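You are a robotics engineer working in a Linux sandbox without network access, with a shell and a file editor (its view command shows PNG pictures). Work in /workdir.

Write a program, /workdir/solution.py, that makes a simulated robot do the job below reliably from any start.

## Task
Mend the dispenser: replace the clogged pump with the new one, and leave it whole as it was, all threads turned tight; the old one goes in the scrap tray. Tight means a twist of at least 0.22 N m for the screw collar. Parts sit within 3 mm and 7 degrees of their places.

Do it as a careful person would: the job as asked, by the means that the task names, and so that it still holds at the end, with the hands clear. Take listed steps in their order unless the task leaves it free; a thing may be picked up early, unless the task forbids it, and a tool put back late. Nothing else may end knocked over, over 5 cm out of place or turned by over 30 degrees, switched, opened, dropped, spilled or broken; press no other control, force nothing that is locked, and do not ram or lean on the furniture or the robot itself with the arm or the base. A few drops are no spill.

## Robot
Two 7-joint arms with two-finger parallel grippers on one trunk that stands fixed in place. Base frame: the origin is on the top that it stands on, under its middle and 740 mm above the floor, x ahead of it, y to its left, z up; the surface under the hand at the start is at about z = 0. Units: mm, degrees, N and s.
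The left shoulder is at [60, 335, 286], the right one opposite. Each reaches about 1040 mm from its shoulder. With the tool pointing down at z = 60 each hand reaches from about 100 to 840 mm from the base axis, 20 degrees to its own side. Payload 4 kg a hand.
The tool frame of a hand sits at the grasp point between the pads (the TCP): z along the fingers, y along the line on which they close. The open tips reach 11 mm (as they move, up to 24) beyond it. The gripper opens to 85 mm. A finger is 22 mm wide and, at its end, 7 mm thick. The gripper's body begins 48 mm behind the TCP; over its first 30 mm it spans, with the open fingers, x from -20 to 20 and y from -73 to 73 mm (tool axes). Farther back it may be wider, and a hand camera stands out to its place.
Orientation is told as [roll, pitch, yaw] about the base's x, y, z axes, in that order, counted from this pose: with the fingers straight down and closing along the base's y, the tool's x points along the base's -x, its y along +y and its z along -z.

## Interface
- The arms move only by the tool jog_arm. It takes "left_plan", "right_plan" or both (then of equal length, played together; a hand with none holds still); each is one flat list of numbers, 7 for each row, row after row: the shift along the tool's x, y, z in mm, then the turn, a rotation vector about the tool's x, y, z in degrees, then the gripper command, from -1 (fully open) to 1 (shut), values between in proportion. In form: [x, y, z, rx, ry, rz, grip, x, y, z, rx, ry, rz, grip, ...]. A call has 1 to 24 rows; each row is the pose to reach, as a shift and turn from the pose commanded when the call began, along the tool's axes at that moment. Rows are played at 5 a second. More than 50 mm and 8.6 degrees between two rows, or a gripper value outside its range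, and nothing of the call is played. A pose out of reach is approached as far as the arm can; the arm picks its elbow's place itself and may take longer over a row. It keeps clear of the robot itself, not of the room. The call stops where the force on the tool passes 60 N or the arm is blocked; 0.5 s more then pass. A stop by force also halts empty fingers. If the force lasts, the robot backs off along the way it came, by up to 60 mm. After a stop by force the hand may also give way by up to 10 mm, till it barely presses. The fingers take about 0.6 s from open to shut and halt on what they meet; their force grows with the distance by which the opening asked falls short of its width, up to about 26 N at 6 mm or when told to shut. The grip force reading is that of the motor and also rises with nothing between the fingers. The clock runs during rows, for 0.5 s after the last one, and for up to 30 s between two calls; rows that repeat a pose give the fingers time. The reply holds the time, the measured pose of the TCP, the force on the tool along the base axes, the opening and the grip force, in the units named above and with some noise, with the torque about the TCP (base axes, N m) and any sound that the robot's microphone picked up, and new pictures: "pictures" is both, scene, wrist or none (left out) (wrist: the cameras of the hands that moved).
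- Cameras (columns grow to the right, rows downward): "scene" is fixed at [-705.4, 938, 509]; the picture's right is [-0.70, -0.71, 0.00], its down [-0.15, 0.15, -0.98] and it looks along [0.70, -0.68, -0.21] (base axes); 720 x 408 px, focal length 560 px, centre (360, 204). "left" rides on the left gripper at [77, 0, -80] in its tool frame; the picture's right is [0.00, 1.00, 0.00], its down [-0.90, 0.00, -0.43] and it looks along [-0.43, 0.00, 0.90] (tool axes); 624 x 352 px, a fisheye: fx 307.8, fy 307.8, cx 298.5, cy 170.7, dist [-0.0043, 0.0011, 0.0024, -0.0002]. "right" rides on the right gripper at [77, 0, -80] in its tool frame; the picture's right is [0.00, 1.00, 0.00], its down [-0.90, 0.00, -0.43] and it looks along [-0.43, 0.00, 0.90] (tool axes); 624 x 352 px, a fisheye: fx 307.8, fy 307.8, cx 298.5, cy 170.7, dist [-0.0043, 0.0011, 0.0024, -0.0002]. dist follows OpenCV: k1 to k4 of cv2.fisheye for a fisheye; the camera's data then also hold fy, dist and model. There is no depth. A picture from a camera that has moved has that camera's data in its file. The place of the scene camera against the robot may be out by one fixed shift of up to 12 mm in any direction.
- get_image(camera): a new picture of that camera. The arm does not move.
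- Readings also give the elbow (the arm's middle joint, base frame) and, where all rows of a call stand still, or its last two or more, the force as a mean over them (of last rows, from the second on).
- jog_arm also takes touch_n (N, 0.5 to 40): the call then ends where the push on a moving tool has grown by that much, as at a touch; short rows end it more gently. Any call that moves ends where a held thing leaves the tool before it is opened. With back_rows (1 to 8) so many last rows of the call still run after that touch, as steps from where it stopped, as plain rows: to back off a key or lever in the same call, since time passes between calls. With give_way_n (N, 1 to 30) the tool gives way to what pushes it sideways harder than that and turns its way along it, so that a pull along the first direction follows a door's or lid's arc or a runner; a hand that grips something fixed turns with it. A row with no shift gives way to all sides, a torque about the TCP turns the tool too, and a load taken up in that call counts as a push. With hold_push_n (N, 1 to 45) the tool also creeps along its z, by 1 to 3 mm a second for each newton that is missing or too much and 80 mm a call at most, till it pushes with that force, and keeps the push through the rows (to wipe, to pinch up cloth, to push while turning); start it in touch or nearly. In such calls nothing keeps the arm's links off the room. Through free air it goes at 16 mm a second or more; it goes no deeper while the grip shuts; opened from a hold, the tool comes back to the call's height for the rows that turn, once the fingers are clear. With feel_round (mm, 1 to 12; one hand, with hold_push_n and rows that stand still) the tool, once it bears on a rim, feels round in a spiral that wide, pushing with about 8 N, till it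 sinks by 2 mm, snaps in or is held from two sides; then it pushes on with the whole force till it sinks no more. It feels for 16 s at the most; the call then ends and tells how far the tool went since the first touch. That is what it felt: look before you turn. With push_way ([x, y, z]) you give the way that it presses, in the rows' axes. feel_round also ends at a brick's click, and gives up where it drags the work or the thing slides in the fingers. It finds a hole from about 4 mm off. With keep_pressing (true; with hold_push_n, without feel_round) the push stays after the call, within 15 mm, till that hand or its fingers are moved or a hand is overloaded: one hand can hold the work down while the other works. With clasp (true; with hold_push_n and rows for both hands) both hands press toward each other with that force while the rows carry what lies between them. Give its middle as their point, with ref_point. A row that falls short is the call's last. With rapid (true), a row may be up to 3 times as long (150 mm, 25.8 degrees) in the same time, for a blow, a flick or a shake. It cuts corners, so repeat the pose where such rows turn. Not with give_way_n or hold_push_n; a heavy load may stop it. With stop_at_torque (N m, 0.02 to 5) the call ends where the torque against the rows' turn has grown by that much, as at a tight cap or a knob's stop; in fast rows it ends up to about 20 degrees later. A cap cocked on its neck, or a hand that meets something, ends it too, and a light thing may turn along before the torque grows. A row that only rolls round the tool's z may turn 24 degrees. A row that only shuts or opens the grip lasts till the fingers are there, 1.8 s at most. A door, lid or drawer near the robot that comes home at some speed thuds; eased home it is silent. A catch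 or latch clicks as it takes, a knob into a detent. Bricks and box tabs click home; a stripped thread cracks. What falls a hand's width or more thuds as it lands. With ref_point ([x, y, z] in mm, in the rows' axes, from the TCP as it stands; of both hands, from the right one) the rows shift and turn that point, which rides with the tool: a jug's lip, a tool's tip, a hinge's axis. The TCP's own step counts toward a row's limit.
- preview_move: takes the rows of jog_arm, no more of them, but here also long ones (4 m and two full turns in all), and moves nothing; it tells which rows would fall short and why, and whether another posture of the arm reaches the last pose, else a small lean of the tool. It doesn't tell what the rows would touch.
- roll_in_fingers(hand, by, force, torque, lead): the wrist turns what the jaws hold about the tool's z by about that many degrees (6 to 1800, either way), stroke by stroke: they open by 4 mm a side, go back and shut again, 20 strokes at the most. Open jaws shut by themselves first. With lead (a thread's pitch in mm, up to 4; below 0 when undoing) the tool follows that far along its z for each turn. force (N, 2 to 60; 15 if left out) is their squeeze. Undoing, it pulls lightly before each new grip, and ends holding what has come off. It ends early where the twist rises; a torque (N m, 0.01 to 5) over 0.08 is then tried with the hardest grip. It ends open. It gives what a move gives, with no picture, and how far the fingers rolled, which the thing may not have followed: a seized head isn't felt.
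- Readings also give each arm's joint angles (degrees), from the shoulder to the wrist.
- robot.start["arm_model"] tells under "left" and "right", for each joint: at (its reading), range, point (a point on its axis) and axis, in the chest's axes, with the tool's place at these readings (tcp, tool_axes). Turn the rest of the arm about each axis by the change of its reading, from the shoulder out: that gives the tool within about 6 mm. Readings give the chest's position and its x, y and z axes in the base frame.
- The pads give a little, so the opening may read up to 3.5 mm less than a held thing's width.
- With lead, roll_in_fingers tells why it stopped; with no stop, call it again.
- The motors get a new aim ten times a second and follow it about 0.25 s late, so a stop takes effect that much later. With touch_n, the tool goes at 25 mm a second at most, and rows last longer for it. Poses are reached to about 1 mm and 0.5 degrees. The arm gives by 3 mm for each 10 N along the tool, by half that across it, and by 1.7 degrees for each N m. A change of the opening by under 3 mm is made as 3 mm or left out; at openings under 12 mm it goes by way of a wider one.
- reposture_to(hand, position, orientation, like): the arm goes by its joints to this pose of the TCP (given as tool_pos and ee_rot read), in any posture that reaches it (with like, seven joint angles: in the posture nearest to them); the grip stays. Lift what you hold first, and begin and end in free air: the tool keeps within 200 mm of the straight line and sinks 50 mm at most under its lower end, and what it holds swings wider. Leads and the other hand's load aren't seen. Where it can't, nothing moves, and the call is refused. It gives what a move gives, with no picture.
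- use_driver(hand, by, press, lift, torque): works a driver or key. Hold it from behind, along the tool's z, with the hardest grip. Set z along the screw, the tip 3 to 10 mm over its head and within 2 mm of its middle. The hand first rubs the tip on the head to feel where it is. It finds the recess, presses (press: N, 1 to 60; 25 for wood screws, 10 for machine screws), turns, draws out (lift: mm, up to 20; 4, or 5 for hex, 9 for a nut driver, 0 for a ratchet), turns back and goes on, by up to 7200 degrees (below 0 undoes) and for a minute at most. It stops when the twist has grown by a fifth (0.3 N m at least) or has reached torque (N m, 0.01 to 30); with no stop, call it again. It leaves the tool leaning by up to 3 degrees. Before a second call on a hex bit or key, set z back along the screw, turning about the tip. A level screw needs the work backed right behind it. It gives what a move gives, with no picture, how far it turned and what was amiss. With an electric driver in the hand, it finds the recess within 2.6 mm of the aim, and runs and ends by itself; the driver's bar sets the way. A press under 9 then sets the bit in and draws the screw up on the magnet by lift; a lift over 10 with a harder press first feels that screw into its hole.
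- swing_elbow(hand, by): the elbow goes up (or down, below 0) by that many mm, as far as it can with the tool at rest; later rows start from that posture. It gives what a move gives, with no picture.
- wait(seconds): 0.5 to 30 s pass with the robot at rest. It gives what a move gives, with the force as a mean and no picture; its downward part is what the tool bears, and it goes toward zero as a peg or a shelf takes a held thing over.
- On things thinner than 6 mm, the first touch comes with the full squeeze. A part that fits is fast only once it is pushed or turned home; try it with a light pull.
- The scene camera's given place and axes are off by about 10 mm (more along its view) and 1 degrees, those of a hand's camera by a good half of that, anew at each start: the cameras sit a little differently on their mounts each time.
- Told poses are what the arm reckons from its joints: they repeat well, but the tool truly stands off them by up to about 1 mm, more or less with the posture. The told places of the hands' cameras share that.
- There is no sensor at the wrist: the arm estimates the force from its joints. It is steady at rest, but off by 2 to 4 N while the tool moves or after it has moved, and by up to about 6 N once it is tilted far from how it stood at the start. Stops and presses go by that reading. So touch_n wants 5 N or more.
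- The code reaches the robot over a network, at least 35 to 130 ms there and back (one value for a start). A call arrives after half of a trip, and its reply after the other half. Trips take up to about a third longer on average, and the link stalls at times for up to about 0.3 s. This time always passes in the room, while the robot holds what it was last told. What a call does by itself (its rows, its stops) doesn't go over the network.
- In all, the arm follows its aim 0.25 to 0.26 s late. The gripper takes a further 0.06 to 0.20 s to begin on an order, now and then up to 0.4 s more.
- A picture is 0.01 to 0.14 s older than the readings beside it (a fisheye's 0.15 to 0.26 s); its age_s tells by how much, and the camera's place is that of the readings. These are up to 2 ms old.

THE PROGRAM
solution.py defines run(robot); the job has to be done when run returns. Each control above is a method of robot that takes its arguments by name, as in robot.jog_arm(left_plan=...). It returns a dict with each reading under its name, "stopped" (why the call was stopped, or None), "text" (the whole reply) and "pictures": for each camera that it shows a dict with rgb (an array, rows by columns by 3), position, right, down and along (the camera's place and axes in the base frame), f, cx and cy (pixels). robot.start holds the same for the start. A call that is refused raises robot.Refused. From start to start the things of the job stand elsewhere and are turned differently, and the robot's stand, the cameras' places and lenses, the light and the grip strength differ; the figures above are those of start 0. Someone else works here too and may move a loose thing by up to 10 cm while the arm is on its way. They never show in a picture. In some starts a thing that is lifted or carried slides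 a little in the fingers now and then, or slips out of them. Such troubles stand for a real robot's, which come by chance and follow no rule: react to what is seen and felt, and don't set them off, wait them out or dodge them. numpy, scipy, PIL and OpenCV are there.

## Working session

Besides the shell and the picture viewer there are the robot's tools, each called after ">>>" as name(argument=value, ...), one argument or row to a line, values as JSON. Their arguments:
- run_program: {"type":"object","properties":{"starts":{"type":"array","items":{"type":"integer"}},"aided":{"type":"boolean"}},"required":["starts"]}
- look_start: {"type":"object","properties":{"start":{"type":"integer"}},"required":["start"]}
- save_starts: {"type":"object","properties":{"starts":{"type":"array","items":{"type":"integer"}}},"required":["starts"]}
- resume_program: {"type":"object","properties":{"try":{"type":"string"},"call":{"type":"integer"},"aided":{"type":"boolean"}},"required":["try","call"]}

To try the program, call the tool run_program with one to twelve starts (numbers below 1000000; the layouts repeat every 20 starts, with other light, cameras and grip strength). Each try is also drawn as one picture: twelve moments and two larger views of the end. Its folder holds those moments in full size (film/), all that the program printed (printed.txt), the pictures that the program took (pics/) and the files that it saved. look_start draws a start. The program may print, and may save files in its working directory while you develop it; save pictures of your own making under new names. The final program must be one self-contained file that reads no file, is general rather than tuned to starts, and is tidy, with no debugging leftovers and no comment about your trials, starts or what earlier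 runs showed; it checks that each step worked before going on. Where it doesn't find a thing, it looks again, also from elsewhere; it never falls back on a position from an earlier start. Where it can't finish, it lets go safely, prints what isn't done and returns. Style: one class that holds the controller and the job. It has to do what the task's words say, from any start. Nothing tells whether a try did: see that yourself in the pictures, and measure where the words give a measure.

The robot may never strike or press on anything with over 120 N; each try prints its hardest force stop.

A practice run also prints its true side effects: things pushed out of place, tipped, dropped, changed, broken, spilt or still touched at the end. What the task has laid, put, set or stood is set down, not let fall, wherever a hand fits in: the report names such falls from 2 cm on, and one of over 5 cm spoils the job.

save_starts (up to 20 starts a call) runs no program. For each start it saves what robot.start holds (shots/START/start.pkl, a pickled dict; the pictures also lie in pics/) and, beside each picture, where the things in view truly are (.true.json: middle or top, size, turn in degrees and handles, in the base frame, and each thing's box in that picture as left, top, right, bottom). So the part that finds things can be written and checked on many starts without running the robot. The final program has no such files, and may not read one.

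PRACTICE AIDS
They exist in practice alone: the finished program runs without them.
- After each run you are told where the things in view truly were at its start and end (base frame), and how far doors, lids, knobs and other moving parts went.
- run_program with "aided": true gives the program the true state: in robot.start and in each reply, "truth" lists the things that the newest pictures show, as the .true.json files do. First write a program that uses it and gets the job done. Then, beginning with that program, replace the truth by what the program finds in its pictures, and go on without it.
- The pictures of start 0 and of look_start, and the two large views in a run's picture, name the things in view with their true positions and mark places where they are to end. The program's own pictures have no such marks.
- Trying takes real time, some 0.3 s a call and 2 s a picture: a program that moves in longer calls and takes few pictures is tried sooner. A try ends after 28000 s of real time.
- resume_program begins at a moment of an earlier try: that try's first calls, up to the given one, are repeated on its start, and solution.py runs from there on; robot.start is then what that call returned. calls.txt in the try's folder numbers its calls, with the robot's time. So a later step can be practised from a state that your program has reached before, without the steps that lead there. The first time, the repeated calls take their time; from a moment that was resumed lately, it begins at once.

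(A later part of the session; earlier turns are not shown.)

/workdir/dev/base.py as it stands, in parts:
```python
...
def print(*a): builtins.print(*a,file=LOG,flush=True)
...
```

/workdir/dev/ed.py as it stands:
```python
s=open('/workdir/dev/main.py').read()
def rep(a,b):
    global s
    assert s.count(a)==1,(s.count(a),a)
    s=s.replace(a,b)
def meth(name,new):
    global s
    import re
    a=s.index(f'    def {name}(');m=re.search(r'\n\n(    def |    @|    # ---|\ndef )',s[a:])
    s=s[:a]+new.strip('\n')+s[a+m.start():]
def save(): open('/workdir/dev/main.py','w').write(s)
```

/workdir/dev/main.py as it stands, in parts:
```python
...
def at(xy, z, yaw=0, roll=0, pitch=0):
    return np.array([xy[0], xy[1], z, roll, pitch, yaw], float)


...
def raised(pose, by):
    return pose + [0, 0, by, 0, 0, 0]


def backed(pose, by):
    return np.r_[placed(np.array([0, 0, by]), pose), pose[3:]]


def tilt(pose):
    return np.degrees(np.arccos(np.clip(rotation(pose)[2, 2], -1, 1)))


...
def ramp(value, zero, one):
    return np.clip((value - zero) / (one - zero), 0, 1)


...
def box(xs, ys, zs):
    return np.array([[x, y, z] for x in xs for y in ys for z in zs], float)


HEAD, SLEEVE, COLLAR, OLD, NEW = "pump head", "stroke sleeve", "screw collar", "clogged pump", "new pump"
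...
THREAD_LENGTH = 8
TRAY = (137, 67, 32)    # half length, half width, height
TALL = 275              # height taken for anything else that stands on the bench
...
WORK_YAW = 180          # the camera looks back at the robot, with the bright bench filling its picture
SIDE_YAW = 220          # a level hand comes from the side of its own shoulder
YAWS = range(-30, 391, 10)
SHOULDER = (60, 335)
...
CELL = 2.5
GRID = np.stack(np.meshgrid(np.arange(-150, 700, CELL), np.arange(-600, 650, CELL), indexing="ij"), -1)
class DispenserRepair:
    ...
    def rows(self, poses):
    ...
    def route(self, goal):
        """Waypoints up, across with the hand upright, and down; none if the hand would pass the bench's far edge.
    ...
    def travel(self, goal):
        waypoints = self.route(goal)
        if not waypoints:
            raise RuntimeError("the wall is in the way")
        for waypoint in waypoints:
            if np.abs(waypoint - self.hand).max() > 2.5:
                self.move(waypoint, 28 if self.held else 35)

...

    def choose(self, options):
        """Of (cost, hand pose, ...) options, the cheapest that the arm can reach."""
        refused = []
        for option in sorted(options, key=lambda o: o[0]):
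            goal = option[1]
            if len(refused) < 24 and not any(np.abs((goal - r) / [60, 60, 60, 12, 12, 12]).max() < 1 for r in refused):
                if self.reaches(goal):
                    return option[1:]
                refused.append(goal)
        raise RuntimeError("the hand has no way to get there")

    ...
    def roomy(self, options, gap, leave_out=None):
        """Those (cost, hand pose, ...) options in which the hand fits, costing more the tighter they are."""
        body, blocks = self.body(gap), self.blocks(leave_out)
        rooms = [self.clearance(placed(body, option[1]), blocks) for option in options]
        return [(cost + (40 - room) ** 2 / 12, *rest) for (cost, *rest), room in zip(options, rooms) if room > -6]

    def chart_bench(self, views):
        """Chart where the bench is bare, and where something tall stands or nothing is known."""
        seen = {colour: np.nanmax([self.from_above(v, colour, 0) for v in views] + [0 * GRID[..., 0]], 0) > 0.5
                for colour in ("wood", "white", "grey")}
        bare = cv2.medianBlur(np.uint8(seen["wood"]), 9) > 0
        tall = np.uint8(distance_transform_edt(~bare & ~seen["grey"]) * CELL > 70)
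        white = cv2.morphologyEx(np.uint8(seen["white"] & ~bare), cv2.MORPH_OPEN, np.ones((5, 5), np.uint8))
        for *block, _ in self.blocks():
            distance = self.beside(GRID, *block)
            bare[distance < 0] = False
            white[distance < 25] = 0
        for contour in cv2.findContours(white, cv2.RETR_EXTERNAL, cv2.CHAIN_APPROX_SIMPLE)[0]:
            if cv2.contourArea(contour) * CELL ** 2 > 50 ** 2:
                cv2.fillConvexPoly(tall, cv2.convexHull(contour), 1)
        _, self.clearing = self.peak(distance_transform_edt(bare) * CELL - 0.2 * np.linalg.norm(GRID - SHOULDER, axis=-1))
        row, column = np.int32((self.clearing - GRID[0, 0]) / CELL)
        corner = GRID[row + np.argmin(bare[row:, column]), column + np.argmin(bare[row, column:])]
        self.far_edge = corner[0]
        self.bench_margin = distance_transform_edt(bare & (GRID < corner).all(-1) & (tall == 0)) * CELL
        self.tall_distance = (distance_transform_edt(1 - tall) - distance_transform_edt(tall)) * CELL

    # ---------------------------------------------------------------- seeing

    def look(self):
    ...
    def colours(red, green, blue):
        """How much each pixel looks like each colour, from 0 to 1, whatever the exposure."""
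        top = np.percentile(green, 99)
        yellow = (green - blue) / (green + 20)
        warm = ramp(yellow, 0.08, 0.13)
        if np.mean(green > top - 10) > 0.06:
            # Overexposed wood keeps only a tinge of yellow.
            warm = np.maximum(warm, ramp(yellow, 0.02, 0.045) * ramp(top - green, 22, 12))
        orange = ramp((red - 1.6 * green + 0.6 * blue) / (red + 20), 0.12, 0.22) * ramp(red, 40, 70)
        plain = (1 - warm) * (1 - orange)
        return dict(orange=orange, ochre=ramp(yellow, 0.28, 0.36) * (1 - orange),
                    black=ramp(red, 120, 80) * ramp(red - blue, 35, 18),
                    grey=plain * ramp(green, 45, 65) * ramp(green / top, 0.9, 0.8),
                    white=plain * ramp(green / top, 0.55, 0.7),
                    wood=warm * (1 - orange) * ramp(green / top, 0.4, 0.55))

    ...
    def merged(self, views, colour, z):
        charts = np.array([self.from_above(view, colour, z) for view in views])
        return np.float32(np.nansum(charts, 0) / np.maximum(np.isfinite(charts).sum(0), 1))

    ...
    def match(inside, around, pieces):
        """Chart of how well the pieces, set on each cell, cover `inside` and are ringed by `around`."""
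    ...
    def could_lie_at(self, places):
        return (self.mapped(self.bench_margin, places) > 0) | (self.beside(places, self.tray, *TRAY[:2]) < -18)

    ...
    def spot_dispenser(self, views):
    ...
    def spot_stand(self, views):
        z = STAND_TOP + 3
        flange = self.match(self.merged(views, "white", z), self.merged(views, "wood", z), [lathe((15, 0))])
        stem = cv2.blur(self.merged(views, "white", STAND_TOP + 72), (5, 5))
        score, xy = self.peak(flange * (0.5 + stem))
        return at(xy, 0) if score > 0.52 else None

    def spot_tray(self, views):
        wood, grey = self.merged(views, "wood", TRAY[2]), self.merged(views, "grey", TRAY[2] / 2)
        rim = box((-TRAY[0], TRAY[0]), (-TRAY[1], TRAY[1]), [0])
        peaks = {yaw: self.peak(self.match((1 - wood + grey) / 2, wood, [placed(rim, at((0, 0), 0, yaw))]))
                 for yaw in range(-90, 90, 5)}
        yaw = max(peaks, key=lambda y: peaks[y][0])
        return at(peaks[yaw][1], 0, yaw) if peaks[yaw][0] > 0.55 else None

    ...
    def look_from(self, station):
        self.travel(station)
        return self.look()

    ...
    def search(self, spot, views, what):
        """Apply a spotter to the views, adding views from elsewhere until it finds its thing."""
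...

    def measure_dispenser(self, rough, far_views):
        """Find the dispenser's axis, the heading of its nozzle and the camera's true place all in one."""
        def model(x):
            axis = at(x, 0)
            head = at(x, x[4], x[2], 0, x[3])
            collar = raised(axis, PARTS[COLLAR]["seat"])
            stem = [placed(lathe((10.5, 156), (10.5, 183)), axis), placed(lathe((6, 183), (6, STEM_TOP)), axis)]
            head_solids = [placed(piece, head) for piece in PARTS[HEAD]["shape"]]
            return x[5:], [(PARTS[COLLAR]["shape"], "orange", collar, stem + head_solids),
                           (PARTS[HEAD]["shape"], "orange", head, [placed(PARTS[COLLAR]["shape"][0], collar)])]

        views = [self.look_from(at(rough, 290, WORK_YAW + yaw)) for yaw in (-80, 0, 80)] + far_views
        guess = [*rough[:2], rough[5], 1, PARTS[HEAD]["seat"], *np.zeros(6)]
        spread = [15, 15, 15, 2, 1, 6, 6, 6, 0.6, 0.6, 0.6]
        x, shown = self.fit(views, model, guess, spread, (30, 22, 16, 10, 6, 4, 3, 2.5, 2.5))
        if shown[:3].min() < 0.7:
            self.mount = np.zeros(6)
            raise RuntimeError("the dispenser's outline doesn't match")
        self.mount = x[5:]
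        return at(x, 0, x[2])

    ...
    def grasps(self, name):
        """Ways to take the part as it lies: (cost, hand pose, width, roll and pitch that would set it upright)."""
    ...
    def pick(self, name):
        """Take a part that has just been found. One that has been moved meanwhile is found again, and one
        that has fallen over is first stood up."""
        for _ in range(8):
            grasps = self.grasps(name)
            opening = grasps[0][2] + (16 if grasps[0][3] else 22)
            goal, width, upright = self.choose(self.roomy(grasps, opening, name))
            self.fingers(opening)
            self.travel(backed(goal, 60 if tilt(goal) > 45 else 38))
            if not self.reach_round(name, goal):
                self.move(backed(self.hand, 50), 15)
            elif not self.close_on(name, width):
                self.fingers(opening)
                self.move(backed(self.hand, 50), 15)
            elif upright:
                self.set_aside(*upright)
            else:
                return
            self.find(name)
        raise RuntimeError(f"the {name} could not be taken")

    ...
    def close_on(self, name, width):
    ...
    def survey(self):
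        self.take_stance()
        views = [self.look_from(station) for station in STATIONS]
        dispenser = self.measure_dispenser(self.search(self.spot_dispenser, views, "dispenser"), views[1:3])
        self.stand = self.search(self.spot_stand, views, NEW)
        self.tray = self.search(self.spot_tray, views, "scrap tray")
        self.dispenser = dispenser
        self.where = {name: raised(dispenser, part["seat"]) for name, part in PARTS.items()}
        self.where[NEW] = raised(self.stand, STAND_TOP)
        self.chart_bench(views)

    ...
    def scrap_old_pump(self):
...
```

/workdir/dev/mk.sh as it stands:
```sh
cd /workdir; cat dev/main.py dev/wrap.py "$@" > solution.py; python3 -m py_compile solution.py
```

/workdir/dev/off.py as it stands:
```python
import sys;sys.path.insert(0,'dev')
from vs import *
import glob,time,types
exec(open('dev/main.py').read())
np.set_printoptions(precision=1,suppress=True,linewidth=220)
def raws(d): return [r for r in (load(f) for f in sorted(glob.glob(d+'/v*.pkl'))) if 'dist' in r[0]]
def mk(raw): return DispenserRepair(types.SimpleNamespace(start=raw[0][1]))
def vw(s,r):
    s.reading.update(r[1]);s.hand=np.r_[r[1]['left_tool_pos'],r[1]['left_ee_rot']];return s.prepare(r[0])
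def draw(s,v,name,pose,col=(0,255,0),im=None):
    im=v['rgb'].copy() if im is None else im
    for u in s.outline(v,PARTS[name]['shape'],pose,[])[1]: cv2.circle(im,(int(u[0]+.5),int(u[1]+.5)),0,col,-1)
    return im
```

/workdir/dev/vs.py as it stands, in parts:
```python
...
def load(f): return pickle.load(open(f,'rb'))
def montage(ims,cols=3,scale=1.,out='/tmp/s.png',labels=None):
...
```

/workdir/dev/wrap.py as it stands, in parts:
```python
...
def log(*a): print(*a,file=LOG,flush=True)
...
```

View /tmp/s.png

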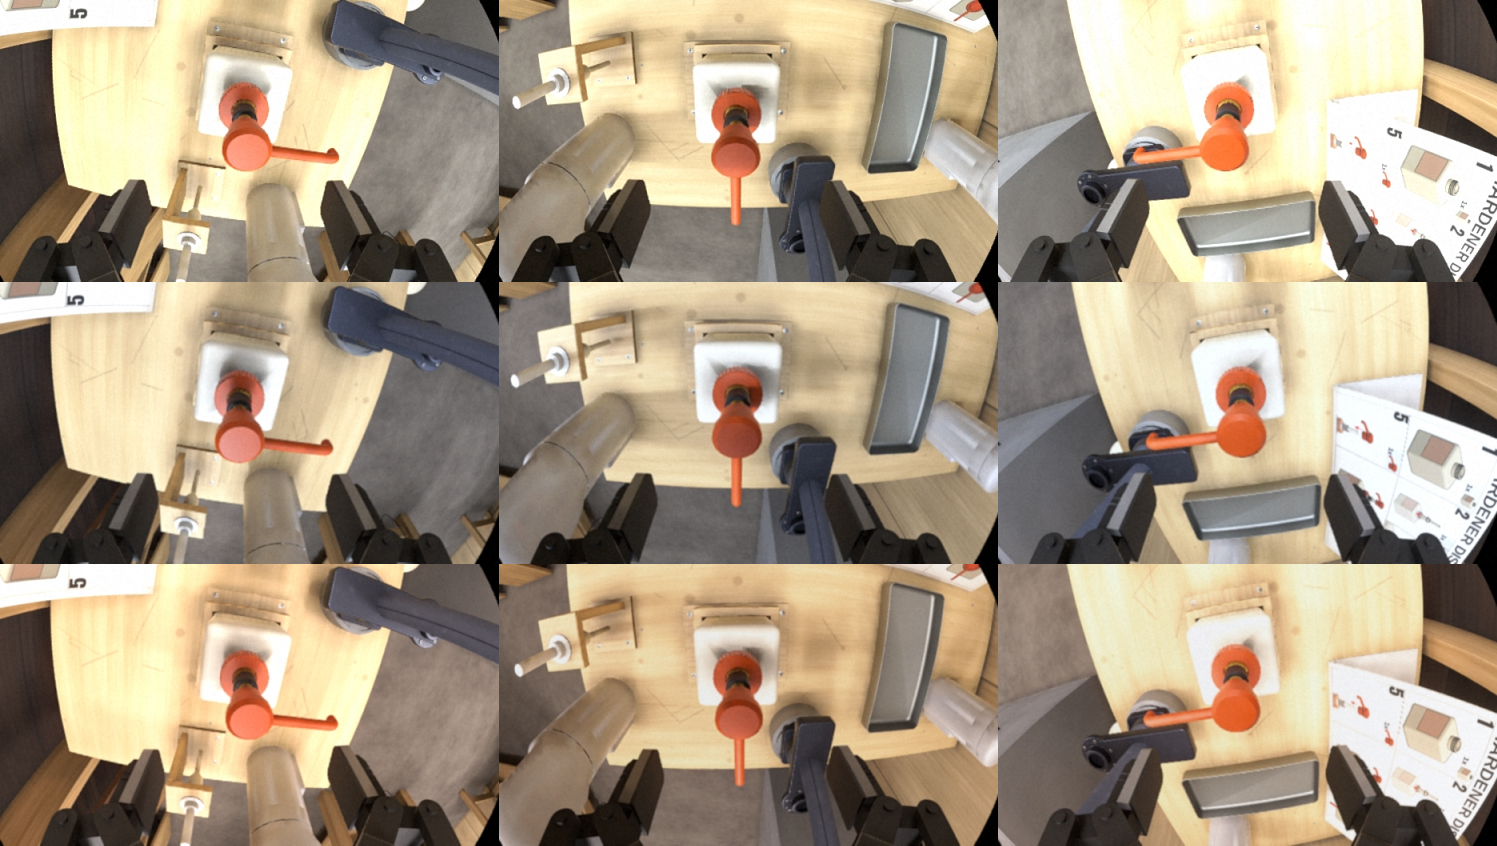

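```bash
cd /workdir && cat > /tmp/e.py <<'EOF'
exec(open('/workdir/dev/ed.py').read())
rep('''        if np.mean(green > top - 10) > 0.06:
            # Overexposed wood keeps only a tinge of yellow.
            warm = np.maximum(warm, ramp(yellow, 0.02, 0.045) * ramp(top - green, 22, 12))
''','''        glare = ramp(top - green, 22, 12) * float(np.mean(green > top - 10) > 0.06)
        warm = np.maximum(warm, ramp(yellow, 0.02, 0.045) * glare)    # overexposed wood keeps only a tinge
''')
rep('''        return dict(orange=orange, ochre=''','''        return dict(glare=glare, orange=orange, ochre=''')
rep('''np.maximum(np.isfinite(charts).sum(0), 1))''','''np.maximum(np.isfinite(charts).sum(0), min(len(views), 3)))''')
rep('''                for colour in ("wood", "white", "grey")}
        bare = cv2.medianBlur(np.uint8(seen["wood"]), 9) > 0
''','''                for colour in ("wood", "white", "grey")}
        bare = cv2.medianBlur(np.uint8(seen["wood"] | (self.merged(views, "glare", 0) > 0.9)), 9) > 0
''')
rep('''    def measure_dispenser(self, rough, far_views):''','''    def measure_dispenser(self, rough, views):''')
rep('''        views = [self.look_from(at(rough, 290, WORK_YAW + yaw)) for yaw in (-80, 0, 80)] + far_views
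''','')
rep('''        dispenser = self.measure_dispenser(self.search(self.spot_dispenser, views, "dispenser"), views[1:3])
''','''        rough = self.search(self.spot_dispenser, views, "dispenser")
        close_views = [self.look_from(at(rough, 290, WORK_YAW + yaw)) for yaw in (-80, 0, 80)]
        dispenser = self.measure_dispenser(rough, close_views + views[1:3])
        views += close_views
''')
save()
EOF
python3 /tmp/e.py; cat > dev/t6.py <<'EOF'
exec(open('dev/off.py').read())
M=pickle.load(open('/tmp/M.pkl','rb')) if len(sys.argv)<2 else {};ims=[]
for d in glob.glob('runs/%s_*'%(sys.argv[1] if len(sys.argv)>1 else '017')): M[d]=load(sorted(glob.glob(d+'/state*.pkl'),key=len)[-1])['mount']
for d in sorted(M):
    raw=raws(d);s=mk(raw);vs=[vw(s,r) for r in raw[:7]]
    pk=s.peak;L=[]
    def peak(c):
        a=pk(c);c=c.copy();c[np.linalg.norm(GRID-a[1],axis=-1)<60]=0;b=pk(c);L.append((a[0],b[0],b[1]));return a
    s.peak=peak;t=time.time()
    s.dispenser=s.spot_dispenser(vs[:4]);s.mount=M[d];s.stand=s.spot_stand(vs);s.tray=s.spot_tray(vs)
    sc=['%.2f/%.2f'%l[:2] for l in (L[0],L[1],max(L[2:],key=lambda l:l[0]))]
    if s.stand is None or s.tray is None: print(d,'NONE',sc);continue
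    s.chart_bench(vs)
    print(d[-11:],s.stand[:2],s.tray[[0,1,5]],*sc,s.clearing,s.far_edge,round(time.time()-t,1))
    ims.append(np.dstack([s.tall_distance<0,np.clip(s.bench_margin/100,0,.7)+.3*(s.bench_margin>0),0*s.bench_margin])[::-1,::-1])
montage(ims,6,.55)
EOF
python3 dev/t6.py
```

```text
013_start11 [192.5 307.5] [ 142.5 -200.     0. ] 0.30/0.01 0.87/0.41 0.73/0.46 [365.  212.5] 510.0 1.5
013_start12 [195. 305.] [ 142.5 -202.5    0. ] 0.32/0.01 0.83/0.42 0.62/0.45 [362.5 200. ] 507.5 1.3
013_start13 [192.5 305. ] [ 140. -200.    0.] 0.28/0.00 0.87/0.45 0.77/0.49 [365.  207.5] 510.0 1.3
013_start14 [192.5 305. ] [ 142.5 -187.5    0. ] 0.26/0.01 0.82/0.43 0.68/0.47 [362.5 210. ] 505.0 1.3
013_start15 [195.  302.5] [ 140.  -202.5    0. ] 0.34/0.01 0.88/0.44 0.76/0.50 [365.  207.5] 507.5 1.4
013_start18 [192.5 305. ] [ 137.5 -200.     0. ] 0.25/0.00 0.91/0.46 0.76/0.49 [362.5 220. ] 505.0 1.5
013_start19 [192.5 305. ] [ 140. -205.    0.] 0.32/0.01 0.86/0.46 0.76/0.51 [362.5 200. ] 510.0 1.4
/013_start6 [192.5 307.5] [ 142.5 -200.     0. ] 0.31/0.00 0.81/0.42 0.68/0.46 [362.5 205. ] 507.5 1.4
/013_start7 [192.5 305. ] [ 140.  -202.5    0. ] 0.33/0.00 0.86/0.44 0.75/0.50 [362.5 212.5] 505.0 1.4
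/013_start8 [192.5 305. ] [ 137.5 -200.     0. ] 0.33/0.01 0.74/0.39 0.74/0.47 [362.5 205. ] 507.5 1.4
/013_start9 [195. 305.] [ 137.5 -200.     0. ] 0.33/0.00 0.97/0.45 0.76/0.49 [362.5 197.5] 510.0 1.5
/017_start0 [195.  302.5] [ 135.  -202.5    0. ] 0.40/0.01 0.91/0.42 0.73/0.48 [367.5 217.5] 507.5 1.4
/017_start1 [195. 305.] [ 140. -190.    0.] 0.47/0.01 0.86/0.41 0.71/0.48 [365. 210.] 507.5 1.4
017_start12 [195. 305.] [ 142.5 -187.5    0. ] 0.45/0.01 0.72/0.41 0.65/0.45 [362.5 197.5] 507.5 1.5
017_start13 [195. 305.] [ 135. -200.    0.] 0.29/0.01 0.79/0.41 0.77/0.46 [365.  207.5] 510.0 1.5
017_start19 [195. 305.] [ 140.  -202.5    0. ] 0.42/0.01 0.85/0.38 0.76/0.50 [362.5 197.5] 507.5 1.4
/017_start2 [195. 305.] [ 140.  -187.5    0. ] 0.42/0.00 0.75/0.41 0.65/0.45 [367.5 220. ] 507.5 1.4
/017_start3 [195. 305.] [ 137.5 -187.5    0. ] 0.38/0.00 0.77/0.44 0.63/0.44 [362.5 200. ] 505.0 1.4
/017_start4 [195.  302.5] [ 135. -200.    0.] 0.37/0.01 0.74/0.44 0.77/0.48 [367.5 217.5] 507.5 1.4
/017_start5 [195. 305.] [ 140. -200.    0.] 0.41/0.01 0.80/0.39 0.76/0.50 [362.5 200. ] 507.5 1.4
/017_start6 [195. 305.] [ 142.5 -187.5    0. ] 0.44/0.00 0.77/0.43 0.70/0.48 [362.5 202.5] 505.0 1.4
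/017_start7 [195. 305.] [ 140.  -187.5    0. ] 0.45/0.01 0.83/0.41 0.74/0.49 [365.  212.5] 505.0 1.4
/017_start9 [195. 305.] [ 140. -200.    0.] 0.39/0.01 0.94/0.40 0.75/0.50 [362.5 197.5] 507.5 1.4
```

View /tmp/s.png

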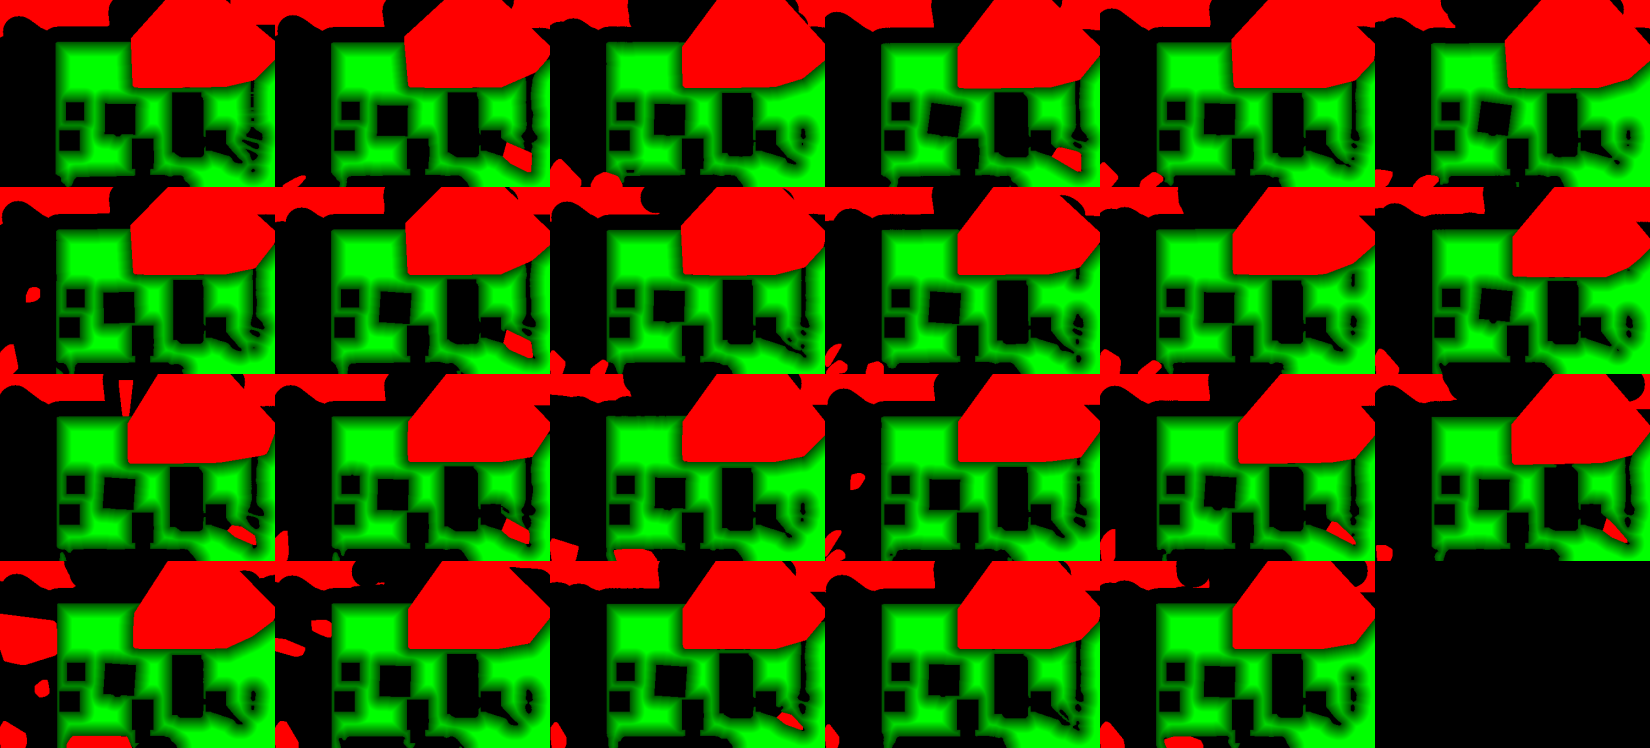

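```bash
cd /workdir && cat > /tmp/e.py <<'EOF'
exec(open('/workdir/dev/ed.py').read())
rep('''        for contour in cv2.findContours(white, cv2.RETR_EXTERNAL, cv2.CHAIN_APPROX_SIMPLE)[0]:
            if cv2.contourArea(contour) * CELL ** 2 > 50 ** 2:
                cv2.fillConvexPoly(tall, cv2.convexHull(contour), 1)
''','')
rep('''        self.far_edge = corner[0]
''','''        self.far_edge = corner[0]
        white[GRID[..., 1] >= corner[1]] = 0
        for contour in cv2.findContours(white, cv2.RETR_EXTERNAL, cv2.CHAIN_APPROX_SIMPLE)[0]:
            if cv2.contourArea(contour) * CELL ** 2 > 50 ** 2:
                cv2.fillConvexPoly(tall, cv2.convexHull(contour), 1)
''')
meth('reaches','''
    def reaches(self, goal, run_up):
        """Whether the arm can travel to run_up behind the goal, and go on to it from there."""
        waypoints, poses = self.route(backed(goal, run_up)), [self.hand]
        if not waypoints:
            return False
        for waypoint in waypoints:
            way = np.abs(waypoint - poses[-1])
            if way.max() > 2.5:
                poses += list(np.linspace(poses[-1], waypoint, 2 + int(way[3:].max() / 60))[1:])
        return "every row is in reach" in self.robot.preview_move(left_plan=self.rows(poses[1:] + [goal]))["text"]
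''')
rep('def choose(self, options):','def choose(self, options, run_up=0):')
rep('if self.reaches(goal):','if self.reaches(goal, run_up):')
rep('self.choose(self.roomy(grasps, opening, name))','self.choose(self.roomy(grasps, opening, name), RUN_UP)')
rep('self.travel(backed(goal, 60 if tilt(goal) > 45 else 38))','self.travel(backed(goal, RUN_UP))')
rep('''YAWS = range''','''RUN_UP = 40             # the last stretch towards a part, which is gone gently
YAWS = range''')
save()
EOF
python3 /tmp/e.py; cat > /tmp/a.py <<'EOF'
exec(open('dev/off.py').read())
for d in ['runs/017_start%d'%k for k in (12,3,2,4,9)]:
    raw=raws(d);s=mk(raw);vs=[vw(s,r) for r in raw[:7]]
    s.mount=load(sorted(glob.glob(d+'/state*.pkl'),key=len)[-1])['mount']
    o=[]
    for views in (vs,vs[2:3]):
      wood, grey = s.merged(views, "wood", TRAY[2]), s.merged(views, "grey", TRAY[2] / 2)
      for a,b in ((137,67),(133,63),(130,60)):
        c=s.match((1 - wood + grey) / 2, wood,[box((-a,a),(-b,b),[0])]);p=s.peak(c);c[np.linalg.norm(GRID-p[1],axis=-1)<100]=0
        o.append('%.2f/%.2f %s'%(p[0],c.max(),p[1].round()))
    print(*o,sep=' | ')
EOF
python3 /tmp/a.py; grep -h -A8 '"scrap tray"' shots/0/pics/*left.true.json | tr -d ' \n' | cut -c1-300; python3 -c "
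import json,glob
for t in json.load(open(glob.glob('/workdir/shots/0/pics/*scene.true.json')[0])): 
    print(t) if 'tray' in str(t) else 0" | cut -c1-400
```

```text
0.65/0.34 [ 142. -188.] | 0.61/0.34 [ 138. -195.] | 0.58/0.34 [ 135. -195.] | 0.81/0.36 [ 142. -195.] | 0.84/0.37 [ 138. -195.] | 0.75/0.35 [ 135. -195.]
0.63/0.36 [ 138. -188.] | 0.64/0.36 [ 138. -195.] | 0.62/0.36 [ 135. -195.] | 0.77/0.38 [ 140. -198.] | 0.80/0.38 [ 138. -195.] | 0.72/0.38 [ 138. -195.]
0.65/0.35 [ 140. -188.] | 0.66/0.34 [ 138. -198.] | 0.62/0.34 [ 135. -195.] | 0.82/0.37 [ 140. -198.] | 0.86/0.38 [ 138. -195.] | 0.79/0.36 [ 138. -195.]
0.77/0.38 [ 135. -200.] | 0.81/0.39 [ 135. -195.] | 0.78/0.37 [ 135. -195.] | 0.88/0.40 [ 140. -192.] | 0.95/0.39 [ 140. -195.] | 0.90/0.39 [ 138. -195.]
0.75/0.36 [ 140. -200.] | 0.79/0.36 [ 138. -195.] | 0.76/0.35 [ 138. -195.] | 0.86/0.39 [ 140. -192.] | 0.92/0.39 [ 138. -192.] | 0.87/0.39 [ 138. -192.]
{"time_s":0.0,"things":[{"name":"newpump","centre":[194.0,305.0,116.0],"size":[34.0,34.0,197.0],"yaw":-90.0,"tilt":0,"foot_top_z":[17.0,214.0],"box":[197,-67,242,-28]},{"name":"strokesleeve","centre":[154.0,105.0,173.0],"size":[21.0,21.0,20.0],"yaw":-90.0,"tilt":0,"foot_top_z":[163.0,183.0],"box":[6
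```

```bash
cd /workdir && cat > /tmp/e.py <<'EOF'
exec(open('/workdir/dev/ed.py').read())
rep('TRAY = (137, 67, 32)','TRAY = (133, 63, 32)')
rep('peaks[yaw][0] > 0.55','peaks[yaw][0] > 0.5')
rep('*TRAY[:2]) < -18)','*TRAY[:2]) < -14)')
rep('''        return at(xy, 0) if score > 0.52 else None''','''        return at(xy, 0) if score > 0.55 else None''')
save()
EOF
python3 /tmp/e.py; cat > dev/t12.py <<'EOF'
exec(open('dev/off.py').read())
d=sys.argv[1]
raw=raws(d);s=mk(raw)
n=[l for l in open(d+'/log.txt') if l.startswith('== scrap')][0].split('call ')[1].split()[0]
vars(s).update(load(d+'/state%s.pkl'%n))
s.robot.preview_move=lambda **k:dict(text='every row is in reach')
s.hand=at((154,105),258,150);s.reading['left_finger_gap']=60
goal,w,u=s.choose(s.roomy(s.grasps(OLD),34,OLD),RUN_UP);print(goal);print(np.array(s.route(backed(goal,RUN_UP))))
s.hand=goal;s.fingers=lambda o:0;s.reading['left_finger_gap']=11;s.close_on(OLD,12)
def ld(goal,slack): print(np.array(s.route(raised(goal,38))));raise SystemExit
s.lay_down=ld;s.scrap_old_pump()
EOF
python3 dev/t12.py runs/017_start3 | uniq; sh dev/mk.sh
```

```text
[163.1 116.1 196.2   0.  -85.  230. ]
[[154.  105.  258.    0.    0.  150. ]
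 [154.  105.  258.    0.    0.  150. ]
 [188.8 146.6 258.    0.    0.  230. ]
 [188.8 146.6 258.    0.  -85.  230. ]
 [188.8 146.6 246.    0.  -85.  230. ]
 [188.8 146.6 199.7   0.  -85.  230. ]]
[[ 163.1  116.1  336.2    0.   -85.   230. ]
 [ 163.1  116.1  336.2    0.   -85.   230. ]
 [ 163.1  116.1  336.9    0.   -85.   230. ]
 [ 163.1  116.1  336.9    0.     0.   230. ]
 [ 214.7 -187.5  336.9    0.     0.     0. ]
 [ 214.7 -187.5   81.2    0.     0.     0. ]
 [ 214.7 -187.5   77.2    0.     0.     0. ]]
```

```bash
cd /workdir && sed -i 's/\[60, 60, 60, 12, 12, 12\]/[60, 60, 60, 8, 8, 8]/' dev/main.py && sh dev/mk.sh
```

```text
(no output)
```

>>> run_program(
  starts=[0,2,3,4,9,12,13,19],
  aided=true,
)

```text
start 0: the program ran to its end; ended at 330 s after 201 calls; force stops 0; side effects: none; picture: runs/018_start0/film.png
truly, at the start (base frame, mm): new pump middle [194.0, 305.0, 116.0], turned -90.0 degrees; stroke sleeve middle [154.0, 105.0, 173.0], turned -90.0 degrees; pump head middle [127.0, 105.0, 218.0], turned -90.0 degrees; screw collar middle [154.0, 105.0, 146.0], turned -90.0 degrees; clogged pump middle [154.0, 105.0, 123.0], turned -90.0 degrees; scrap tray top [134.0, -195.0, 4.0], turned -90.0 degrees; leaflet middle [382.0, -186.0, 133.0], turned -90.0 degrees
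truly, at the end (base frame, mm): new pump middle [194.0, 305.0, 116.0], turned -90.0 degrees; stroke sleeve middle [390.0, 240.0, 10.0], turned 0.0 degrees; pump head middle [319.0, 164.0, 16.0], turned -89.0 degrees; screw collar middle [316.0, 255.0, 10.0], turned -11.0 degrees; clogged pump middle [138.0, -191.0, 18.0], turned 83.0 degrees; scrap tray top [134.0, -195.0, 4.0], turned -90.0 degrees; scrap tray middle [134.0, -195.0, 16.0], turned -90.0 degrees; leaflet middle [382.0, -186.0, 133.0], turned -90.0 degrees; slow hardener can middle [154.0, 104.0, 79.0], turned -90.0 degrees
Trying again: the hand did not reach [ 133. -191.  420.]: out of reach.
Trying again: the hand did not reach [ 133. -192.  420.]: out of reach.
Trying again: the hand did not reach [ 133. -191.  420.]: out of reach.
Trying again: the hand did not reach [ 133. -192.  420.]: out of reach.
Stopped: the hand did not reach [ 133. -191.  420.]: out of reach. Not done: lay the clogged pump in the scrap tray; put in the new pump; screw the collar tight; put the stroke sleeve back; put the pump head back.
While clearing the hand: the hand did not reach [ 133. -191.  420.]: out of reach.

start 2: the program ran to its end; ended at 338 s after 203 calls; force stops 0; side effects: none; picture: runs/018_start2/film.png
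truly, at the start (base frame, mm): new pump middle [194.0, 305.0, 116.0], turned -90.0 degrees; stroke sleeve middle [154.0, 105.0, 173.0], turned -90.0 degrees; pump head middle [127.0, 105.0, 218.0], turned -90.0 degrees; screw collar middle [154.0, 105.0, 146.0], turned -90.0 degrees; clogged pump middle [154.0, 105.0, 123.0], turned -90.0 degrees; scrap tray top [134.0, -195.0, 4.0], turned -90.0 degrees; leaflet middle [388.0, -188.0, 133.0], turned -89.0 degrees
truly, at the end (base frame, mm): new pump middle [194.0, 305.0, 116.0], turned -90.0 degrees; stroke sleeve middle [375.0, 151.0, 10.0], turned -90.0 degrees; pump head middle [290.0, 211.0, 16.0], turned -90.0 degrees; screw collar middle [374.0, 270.0, 10.0], turned -9.0 degrees; clogged pump middle [137.0, -196.0, 18.0], turned 86.0 degrees; scrap tray top [134.0, -195.0, 4.0], turned -90.0 degrees; scrap tray middle [134.0, -195.0, 16.0], turned -90.0 degrees; leaflet middle [388.0, -188.0, 133.0], turned -89.0 degrees; slow hardener can middle [154.0, 105.0, 79.0], turned -90.0 degrees
Trying again: the hand did not reach [ 133. -196.  420.]: out of reach.
Trying again: the hand did not reach [ 133. -197.  420.]: out of reach.
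Trying again: the hand did not reach [ 133. -197.  420.]: out of reach.
Trying again: the hand did not reach [ 133. -197.  420.]: out of reach.
Stopped: the hand did not reach [ 134. -197.  420.]: out of reach. Not done: lay the clogged pump in the scrap tray; put in the new pump; screw the collar tight; put the stroke sleeve back; put the pump head back.
While clearing the hand: the hand did not reach [ 134. -197.  420.]: out of reach.

start 3: the program ran to its end; ended at 328 s after 213 calls; force stops 0; side effects: none; picture: runs/018_start3/film.png
truly, at the start (base frame, mm): new pump middle [194.0, 305.0, 116.0], turned -90.0 degrees; stroke sleeve middle [154.0, 105.0, 173.0], turned -90.0 degrees; pump head middle [127.0, 105.0, 218.0], turned -90.0 degrees; screw collar middle [154.0, 105.0, 146.0], turned -90.0 degrees; clogged pump middle [154.0, 105.0, 123.0], turned -90.0 degrees; scrap tray top [134.0, -195.0, 4.0], turned -90.0 degrees; leaflet middle [385.0, -182.0, 133.0], turned -89.0 degrees
truly, at the end (base frame, mm): new pump middle [194.0, 305.0, 116.0], turned -90.0 degrees; stroke sleeve middle [375.0, 150.0, 10.0], turned -90.0 degrees; pump head middle [289.0, 211.0, 16.0], turned -89.0 degrees; screw collar middle [374.0, 271.0, 10.0], turned -11.0 degrees; clogged pump middle [139.0, -203.0, 18.0], turned 87.0 degrees; scrap tray top [134.0, -195.0, 4.0], turned -90.0 degrees; scrap tray middle [134.0, -195.0, 16.0], turned -90.0 degrees; leaflet middle [385.0, -182.0, 133.0], turned -89.0 degrees; slow hardener can middle [154.0, 105.0, 79.0], turned -90.0 degrees
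Trying again: the hand did not reach [ 131. -202.  420.]: out of reach.
Trying again: the hand did not reach [ 135. -202.  420.]: out of reach.
Trying again: the hand did not reach [ 134. -203.  420.]: out of reach.
Trying again: the hand did not reach [ 134. -202.  420.]: out of reach.
Stopped: the hand did not reach [ 134. -202.  420.]: out of reach. Not done: lay the clogged pump in the scrap tray; put in the new pump; screw the collar tight; put the stroke sleeve back; put the pump head back.
While clearing the hand: the hand did not reach [ 133. -202.  420.]: out of reach.

start 4: the program ran to its end; ended at 629 s after 388 calls; force stops 0; side effects: none; picture: runs/018_start4/film.png
truly, at the start (base frame, mm): new pump middle [194.0, 305.0, 116.0], turned -90.0 degrees; stroke sleeve middle [154.0, 105.0, 173.0], turned -90.0 degrees; pump head middle [127.0, 105.0, 218.0], turned -90.0 degrees; screw collar middle [154.0, 105.0, 146.0], turned -90.0 degrees; clogged pump middle [154.0, 105.0, 123.0], turned -90.0 degrees; scrap tray top [134.0, -195.0, 4.0], turned -90.0 degrees; leaflet middle [393.0, -165.0, 133.0], turned -90.0 degrees
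truly, at the end (base frame, mm): new pump middle [154.0, 106.0, 122.0], turned -153.0 degrees; stroke sleeve middle [154.0, 106.0, 173.0], turned -89.0 degrees; pump head middle [127.0, 106.0, 218.0], turned -90.0 degrees; screw collar middle [155.0, 106.0, 146.0], turned -61.0 degrees; clogged pump middle [135.0, -190.0, 18.0], turned 83.0 degrees; scrap tray top [134.0, -195.0, 4.0], turned -90.0 degrees; leaflet middle [393.0, -165.0, 133.0], turned -90.0 degrees; slow hardener can middle [155.0, 106.0, 79.0], turned -90.0 degrees
The dispenser is mended.

start 9: the program ran to its end; ended at 363 s after 200 calls; force stops 0; side effects: none; picture: runs/018_start9/film.png
truly, at the start (base frame, mm): new pump middle [194.0, 305.0, 116.0], turned -90.0 degrees; stroke sleeve middle [154.0, 105.0, 173.0], turned -90.0 degrees; pump head middle [127.0, 105.0, 218.0], turned -90.0 degrees; screw collar middle [154.0, 105.0, 146.0], turned -90.0 degrees; clogged pump middle [154.0, 105.0, 123.0], turned -90.0 degrees; scrap tray top [134.0, -195.0, 4.0], turned -90.0 degrees; leaflet middle [393.0, -165.0, 133.0], turned -90.0 degrees
truly, at the end (base frame, mm): new pump middle [194.0, 305.0, 116.0], turned -90.0 degrees; stroke sleeve middle [390.0, 240.0, 10.0], turned 0.0 degrees; pump head middle [320.0, 165.0, 16.0], turned -90.0 degrees; screw collar middle [315.0, 255.0, 10.0], turned -1.0 degrees; clogged pump middle [141.0, -199.0, 18.0], turned 86.0 degrees; scrap tray top [134.0, -195.0, 4.0], turned -90.0 degrees; scrap tray middle [134.0, -195.0, 16.0], turned -90.0 degrees; leaflet middle [393.0, -165.0, 133.0], turned -90.0 degrees; slow hardener can middle [153.0, 106.0, 79.0], turned -90.0 degrees
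Trying again: the hand did not reach [ 138. -198.  420.]: out of reach.
Trying again: the hand did not reach [ 137. -198.  420.]: out of reach.
Trying again: the hand did not reach [ 138. -198.  420.]: out of reach.
Trying again: the hand did not reach [ 138. -198.  420.]: out of reach.
Stopped: the hand did not reach [ 137. -198.  420.]: out of reach. Not done: lay the clogged pump in the scrap tray; put in the new pump; screw the collar tight; put the stroke sleeve back; put the pump head back.
While clearing the hand: the hand did not reach [ 137. -199.  420.]: out of reach.

start 12: the program ran to its end; ended at 662 s after 412 calls; force stops 0; side effects: none; picture: runs/018_start12/film.png
truly, at the start (base frame, mm): new pump middle [194.0, 305.0, 116.0], turned -90.0 degrees; stroke sleeve middle [154.0, 105.0, 173.0], turned -90.0 degrees; pump head middle [127.0, 105.0, 218.0], turned -90.0 degrees; screw collar middle [154.0, 105.0, 146.0], turned -90.0 degrees; clogged pump middle [154.0, 105.0, 123.0], turned -90.0 degrees; scrap tray top [134.0, -195.0, 4.0], turned -90.0 degrees; leaflet middle [393.0, -165.0, 133.0], turned -90.0 degrees
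truly, at the end (base frame, mm): new pump middle [154.0, 107.0, 122.0], turned -126.0 degrees; stroke sleeve middle [154.0, 107.0, 173.0], turned -60.0 degrees; pump head middle [127.0, 107.0, 218.0], turned -90.0 degrees; screw collar middle [153.0, 106.0, 146.0], turned 157.0 degrees; clogged pump middle [138.0, -193.0, 18.0], turned 85.0 degrees; scrap tray top [134.0, -195.0, 4.0], turned -90.0 degrees; leaflet middle [393.0, -165.0, 133.0], turned -90.0 degrees; slow hardener can middle [153.0, 106.0, 79.0], turned -90.0 degrees
The dispenser is mended.

start 13: the program ran to its end; ended at 353 s after 200 calls; force stops 0; side effects: none; picture: runs/018_start13/film.png
truly, at the start (base frame, mm): new pump middle [194.0, 305.0, 116.0], turned -90.0 degrees; stroke sleeve middle [154.0, 105.0, 173.0], turned -90.0 degrees; pump head middle [127.0, 105.0, 218.0], turned -90.0 degrees; screw collar middle [154.0, 105.0, 146.0], turned -90.0 degrees; clogged pump middle [154.0, 105.0, 123.0], turned -90.0 degrees; scrap tray top [134.0, -195.0, 4.0], turned -90.0 degrees; leaflet middle [393.0, -165.0, 133.0], turned -90.0 degrees
truly, at the end (base frame, mm): new pump middle [194.0, 305.0, 116.0], turned -90.0 degrees; stroke sleeve middle [389.0, 241.0, 10.0], turned 0.0 degrees; pump head middle [320.0, 165.0, 16.0], turned -91.0 degrees; screw collar middle [315.0, 254.0, 10.0], turned -11.0 degrees; clogged pump middle [136.0, -199.0, 18.0], turned 86.0 degrees; scrap tray top [134.0, -195.0, 4.0], turned -90.0 degrees; scrap tray middle [134.0, -195.0, 16.0], turned -90.0 degrees; leaflet middle [393.0, -165.0, 133.0], turned -90.0 degrees; slow hardener can middle [153.0, 106.0, 79.0], turned -90.0 degrees
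Trying again: the hand did not reach [ 132. -199.  420.]: out of reach.
Trying again: the hand did not reach [ 133. -199.  420.]: out of reach.
Trying again: the hand did not reach [ 132. -199.  420.]: out of reach.
Trying again: the hand did not reach [ 132. -199.  420.]: out of reach.
Stopped: the hand did not reach [ 133. -199.  420.]: out of reach. Not done: lay the clogged pump in the scrap tray; put in the new pump; screw the collar tight; put the stroke sleeve back; put the pump head back.
While clearing the hand: the hand did not reach [ 133. -198.  420.]: out of reach.

start 19: the program ran to its end; ended at 335 s after 200 calls; force stops 0; side effects: none; picture: runs/018_start19/film.png
truly, at the start (base frame, mm): new pump middle [194.0, 305.0, 116.0], turned -90.0 degrees; stroke sleeve middle [154.0, 105.0, 173.0], turned -90.0 degrees; pump head middle [127.0, 105.0, 218.0], turned -90.0 degrees; screw collar middle [154.0, 105.0, 146.0], turned -90.0 degrees; clogged pump middle [154.0, 105.0, 123.0], turned -90.0 degrees; scrap tray top [134.0, -195.0, 4.0], turned -90.0 degrees; leaflet middle [393.0, -165.0, 133.0], turned -90.0 degrees
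truly, at the end (base frame, mm): new pump middle [194.0, 305.0, 116.0], turned -90.0 degrees; pump head middle [289.0, 206.0, 16.0], turned -83.0 degrees; screw collar middle [374.0, 254.0, 10.0], turned -10.0 degrees; clogged pump middle [140.0, -191.0, 18.0], turned 83.0 degrees; scrap tray top [134.0, -195.0, 4.0], turned -90.0 degrees; scrap tray middle [134.0, -195.0, 16.0], turned -90.0 degrees; leaflet middle [393.0, -165.0, 133.0], turned -90.0 degrees; slow hardener can middle [154.0, 105.0, 79.0], turned -90.0 degrees
Trying again: the hand did not reach [ 136. -191.  420.]: out of reach.
Trying again: the hand did not reach [ 136. -192.  420.]: out of reach.
Trying again: the hand did not reach [ 136. -191.  420.]: out of reach.
Trying again: the hand did not reach [ 137. -191.  420.]: out of reach.
Stopped: the hand did not reach [ 136. -191.  420.]: out of reach. Not done: lay the clogged pump in the scrap tray; put in the new pump; screw the collar tight; put the stroke sleeve back; put the pump head back.
While clearing the hand: the hand did not reach [ 136. -191.  420.]: out of reach.
```

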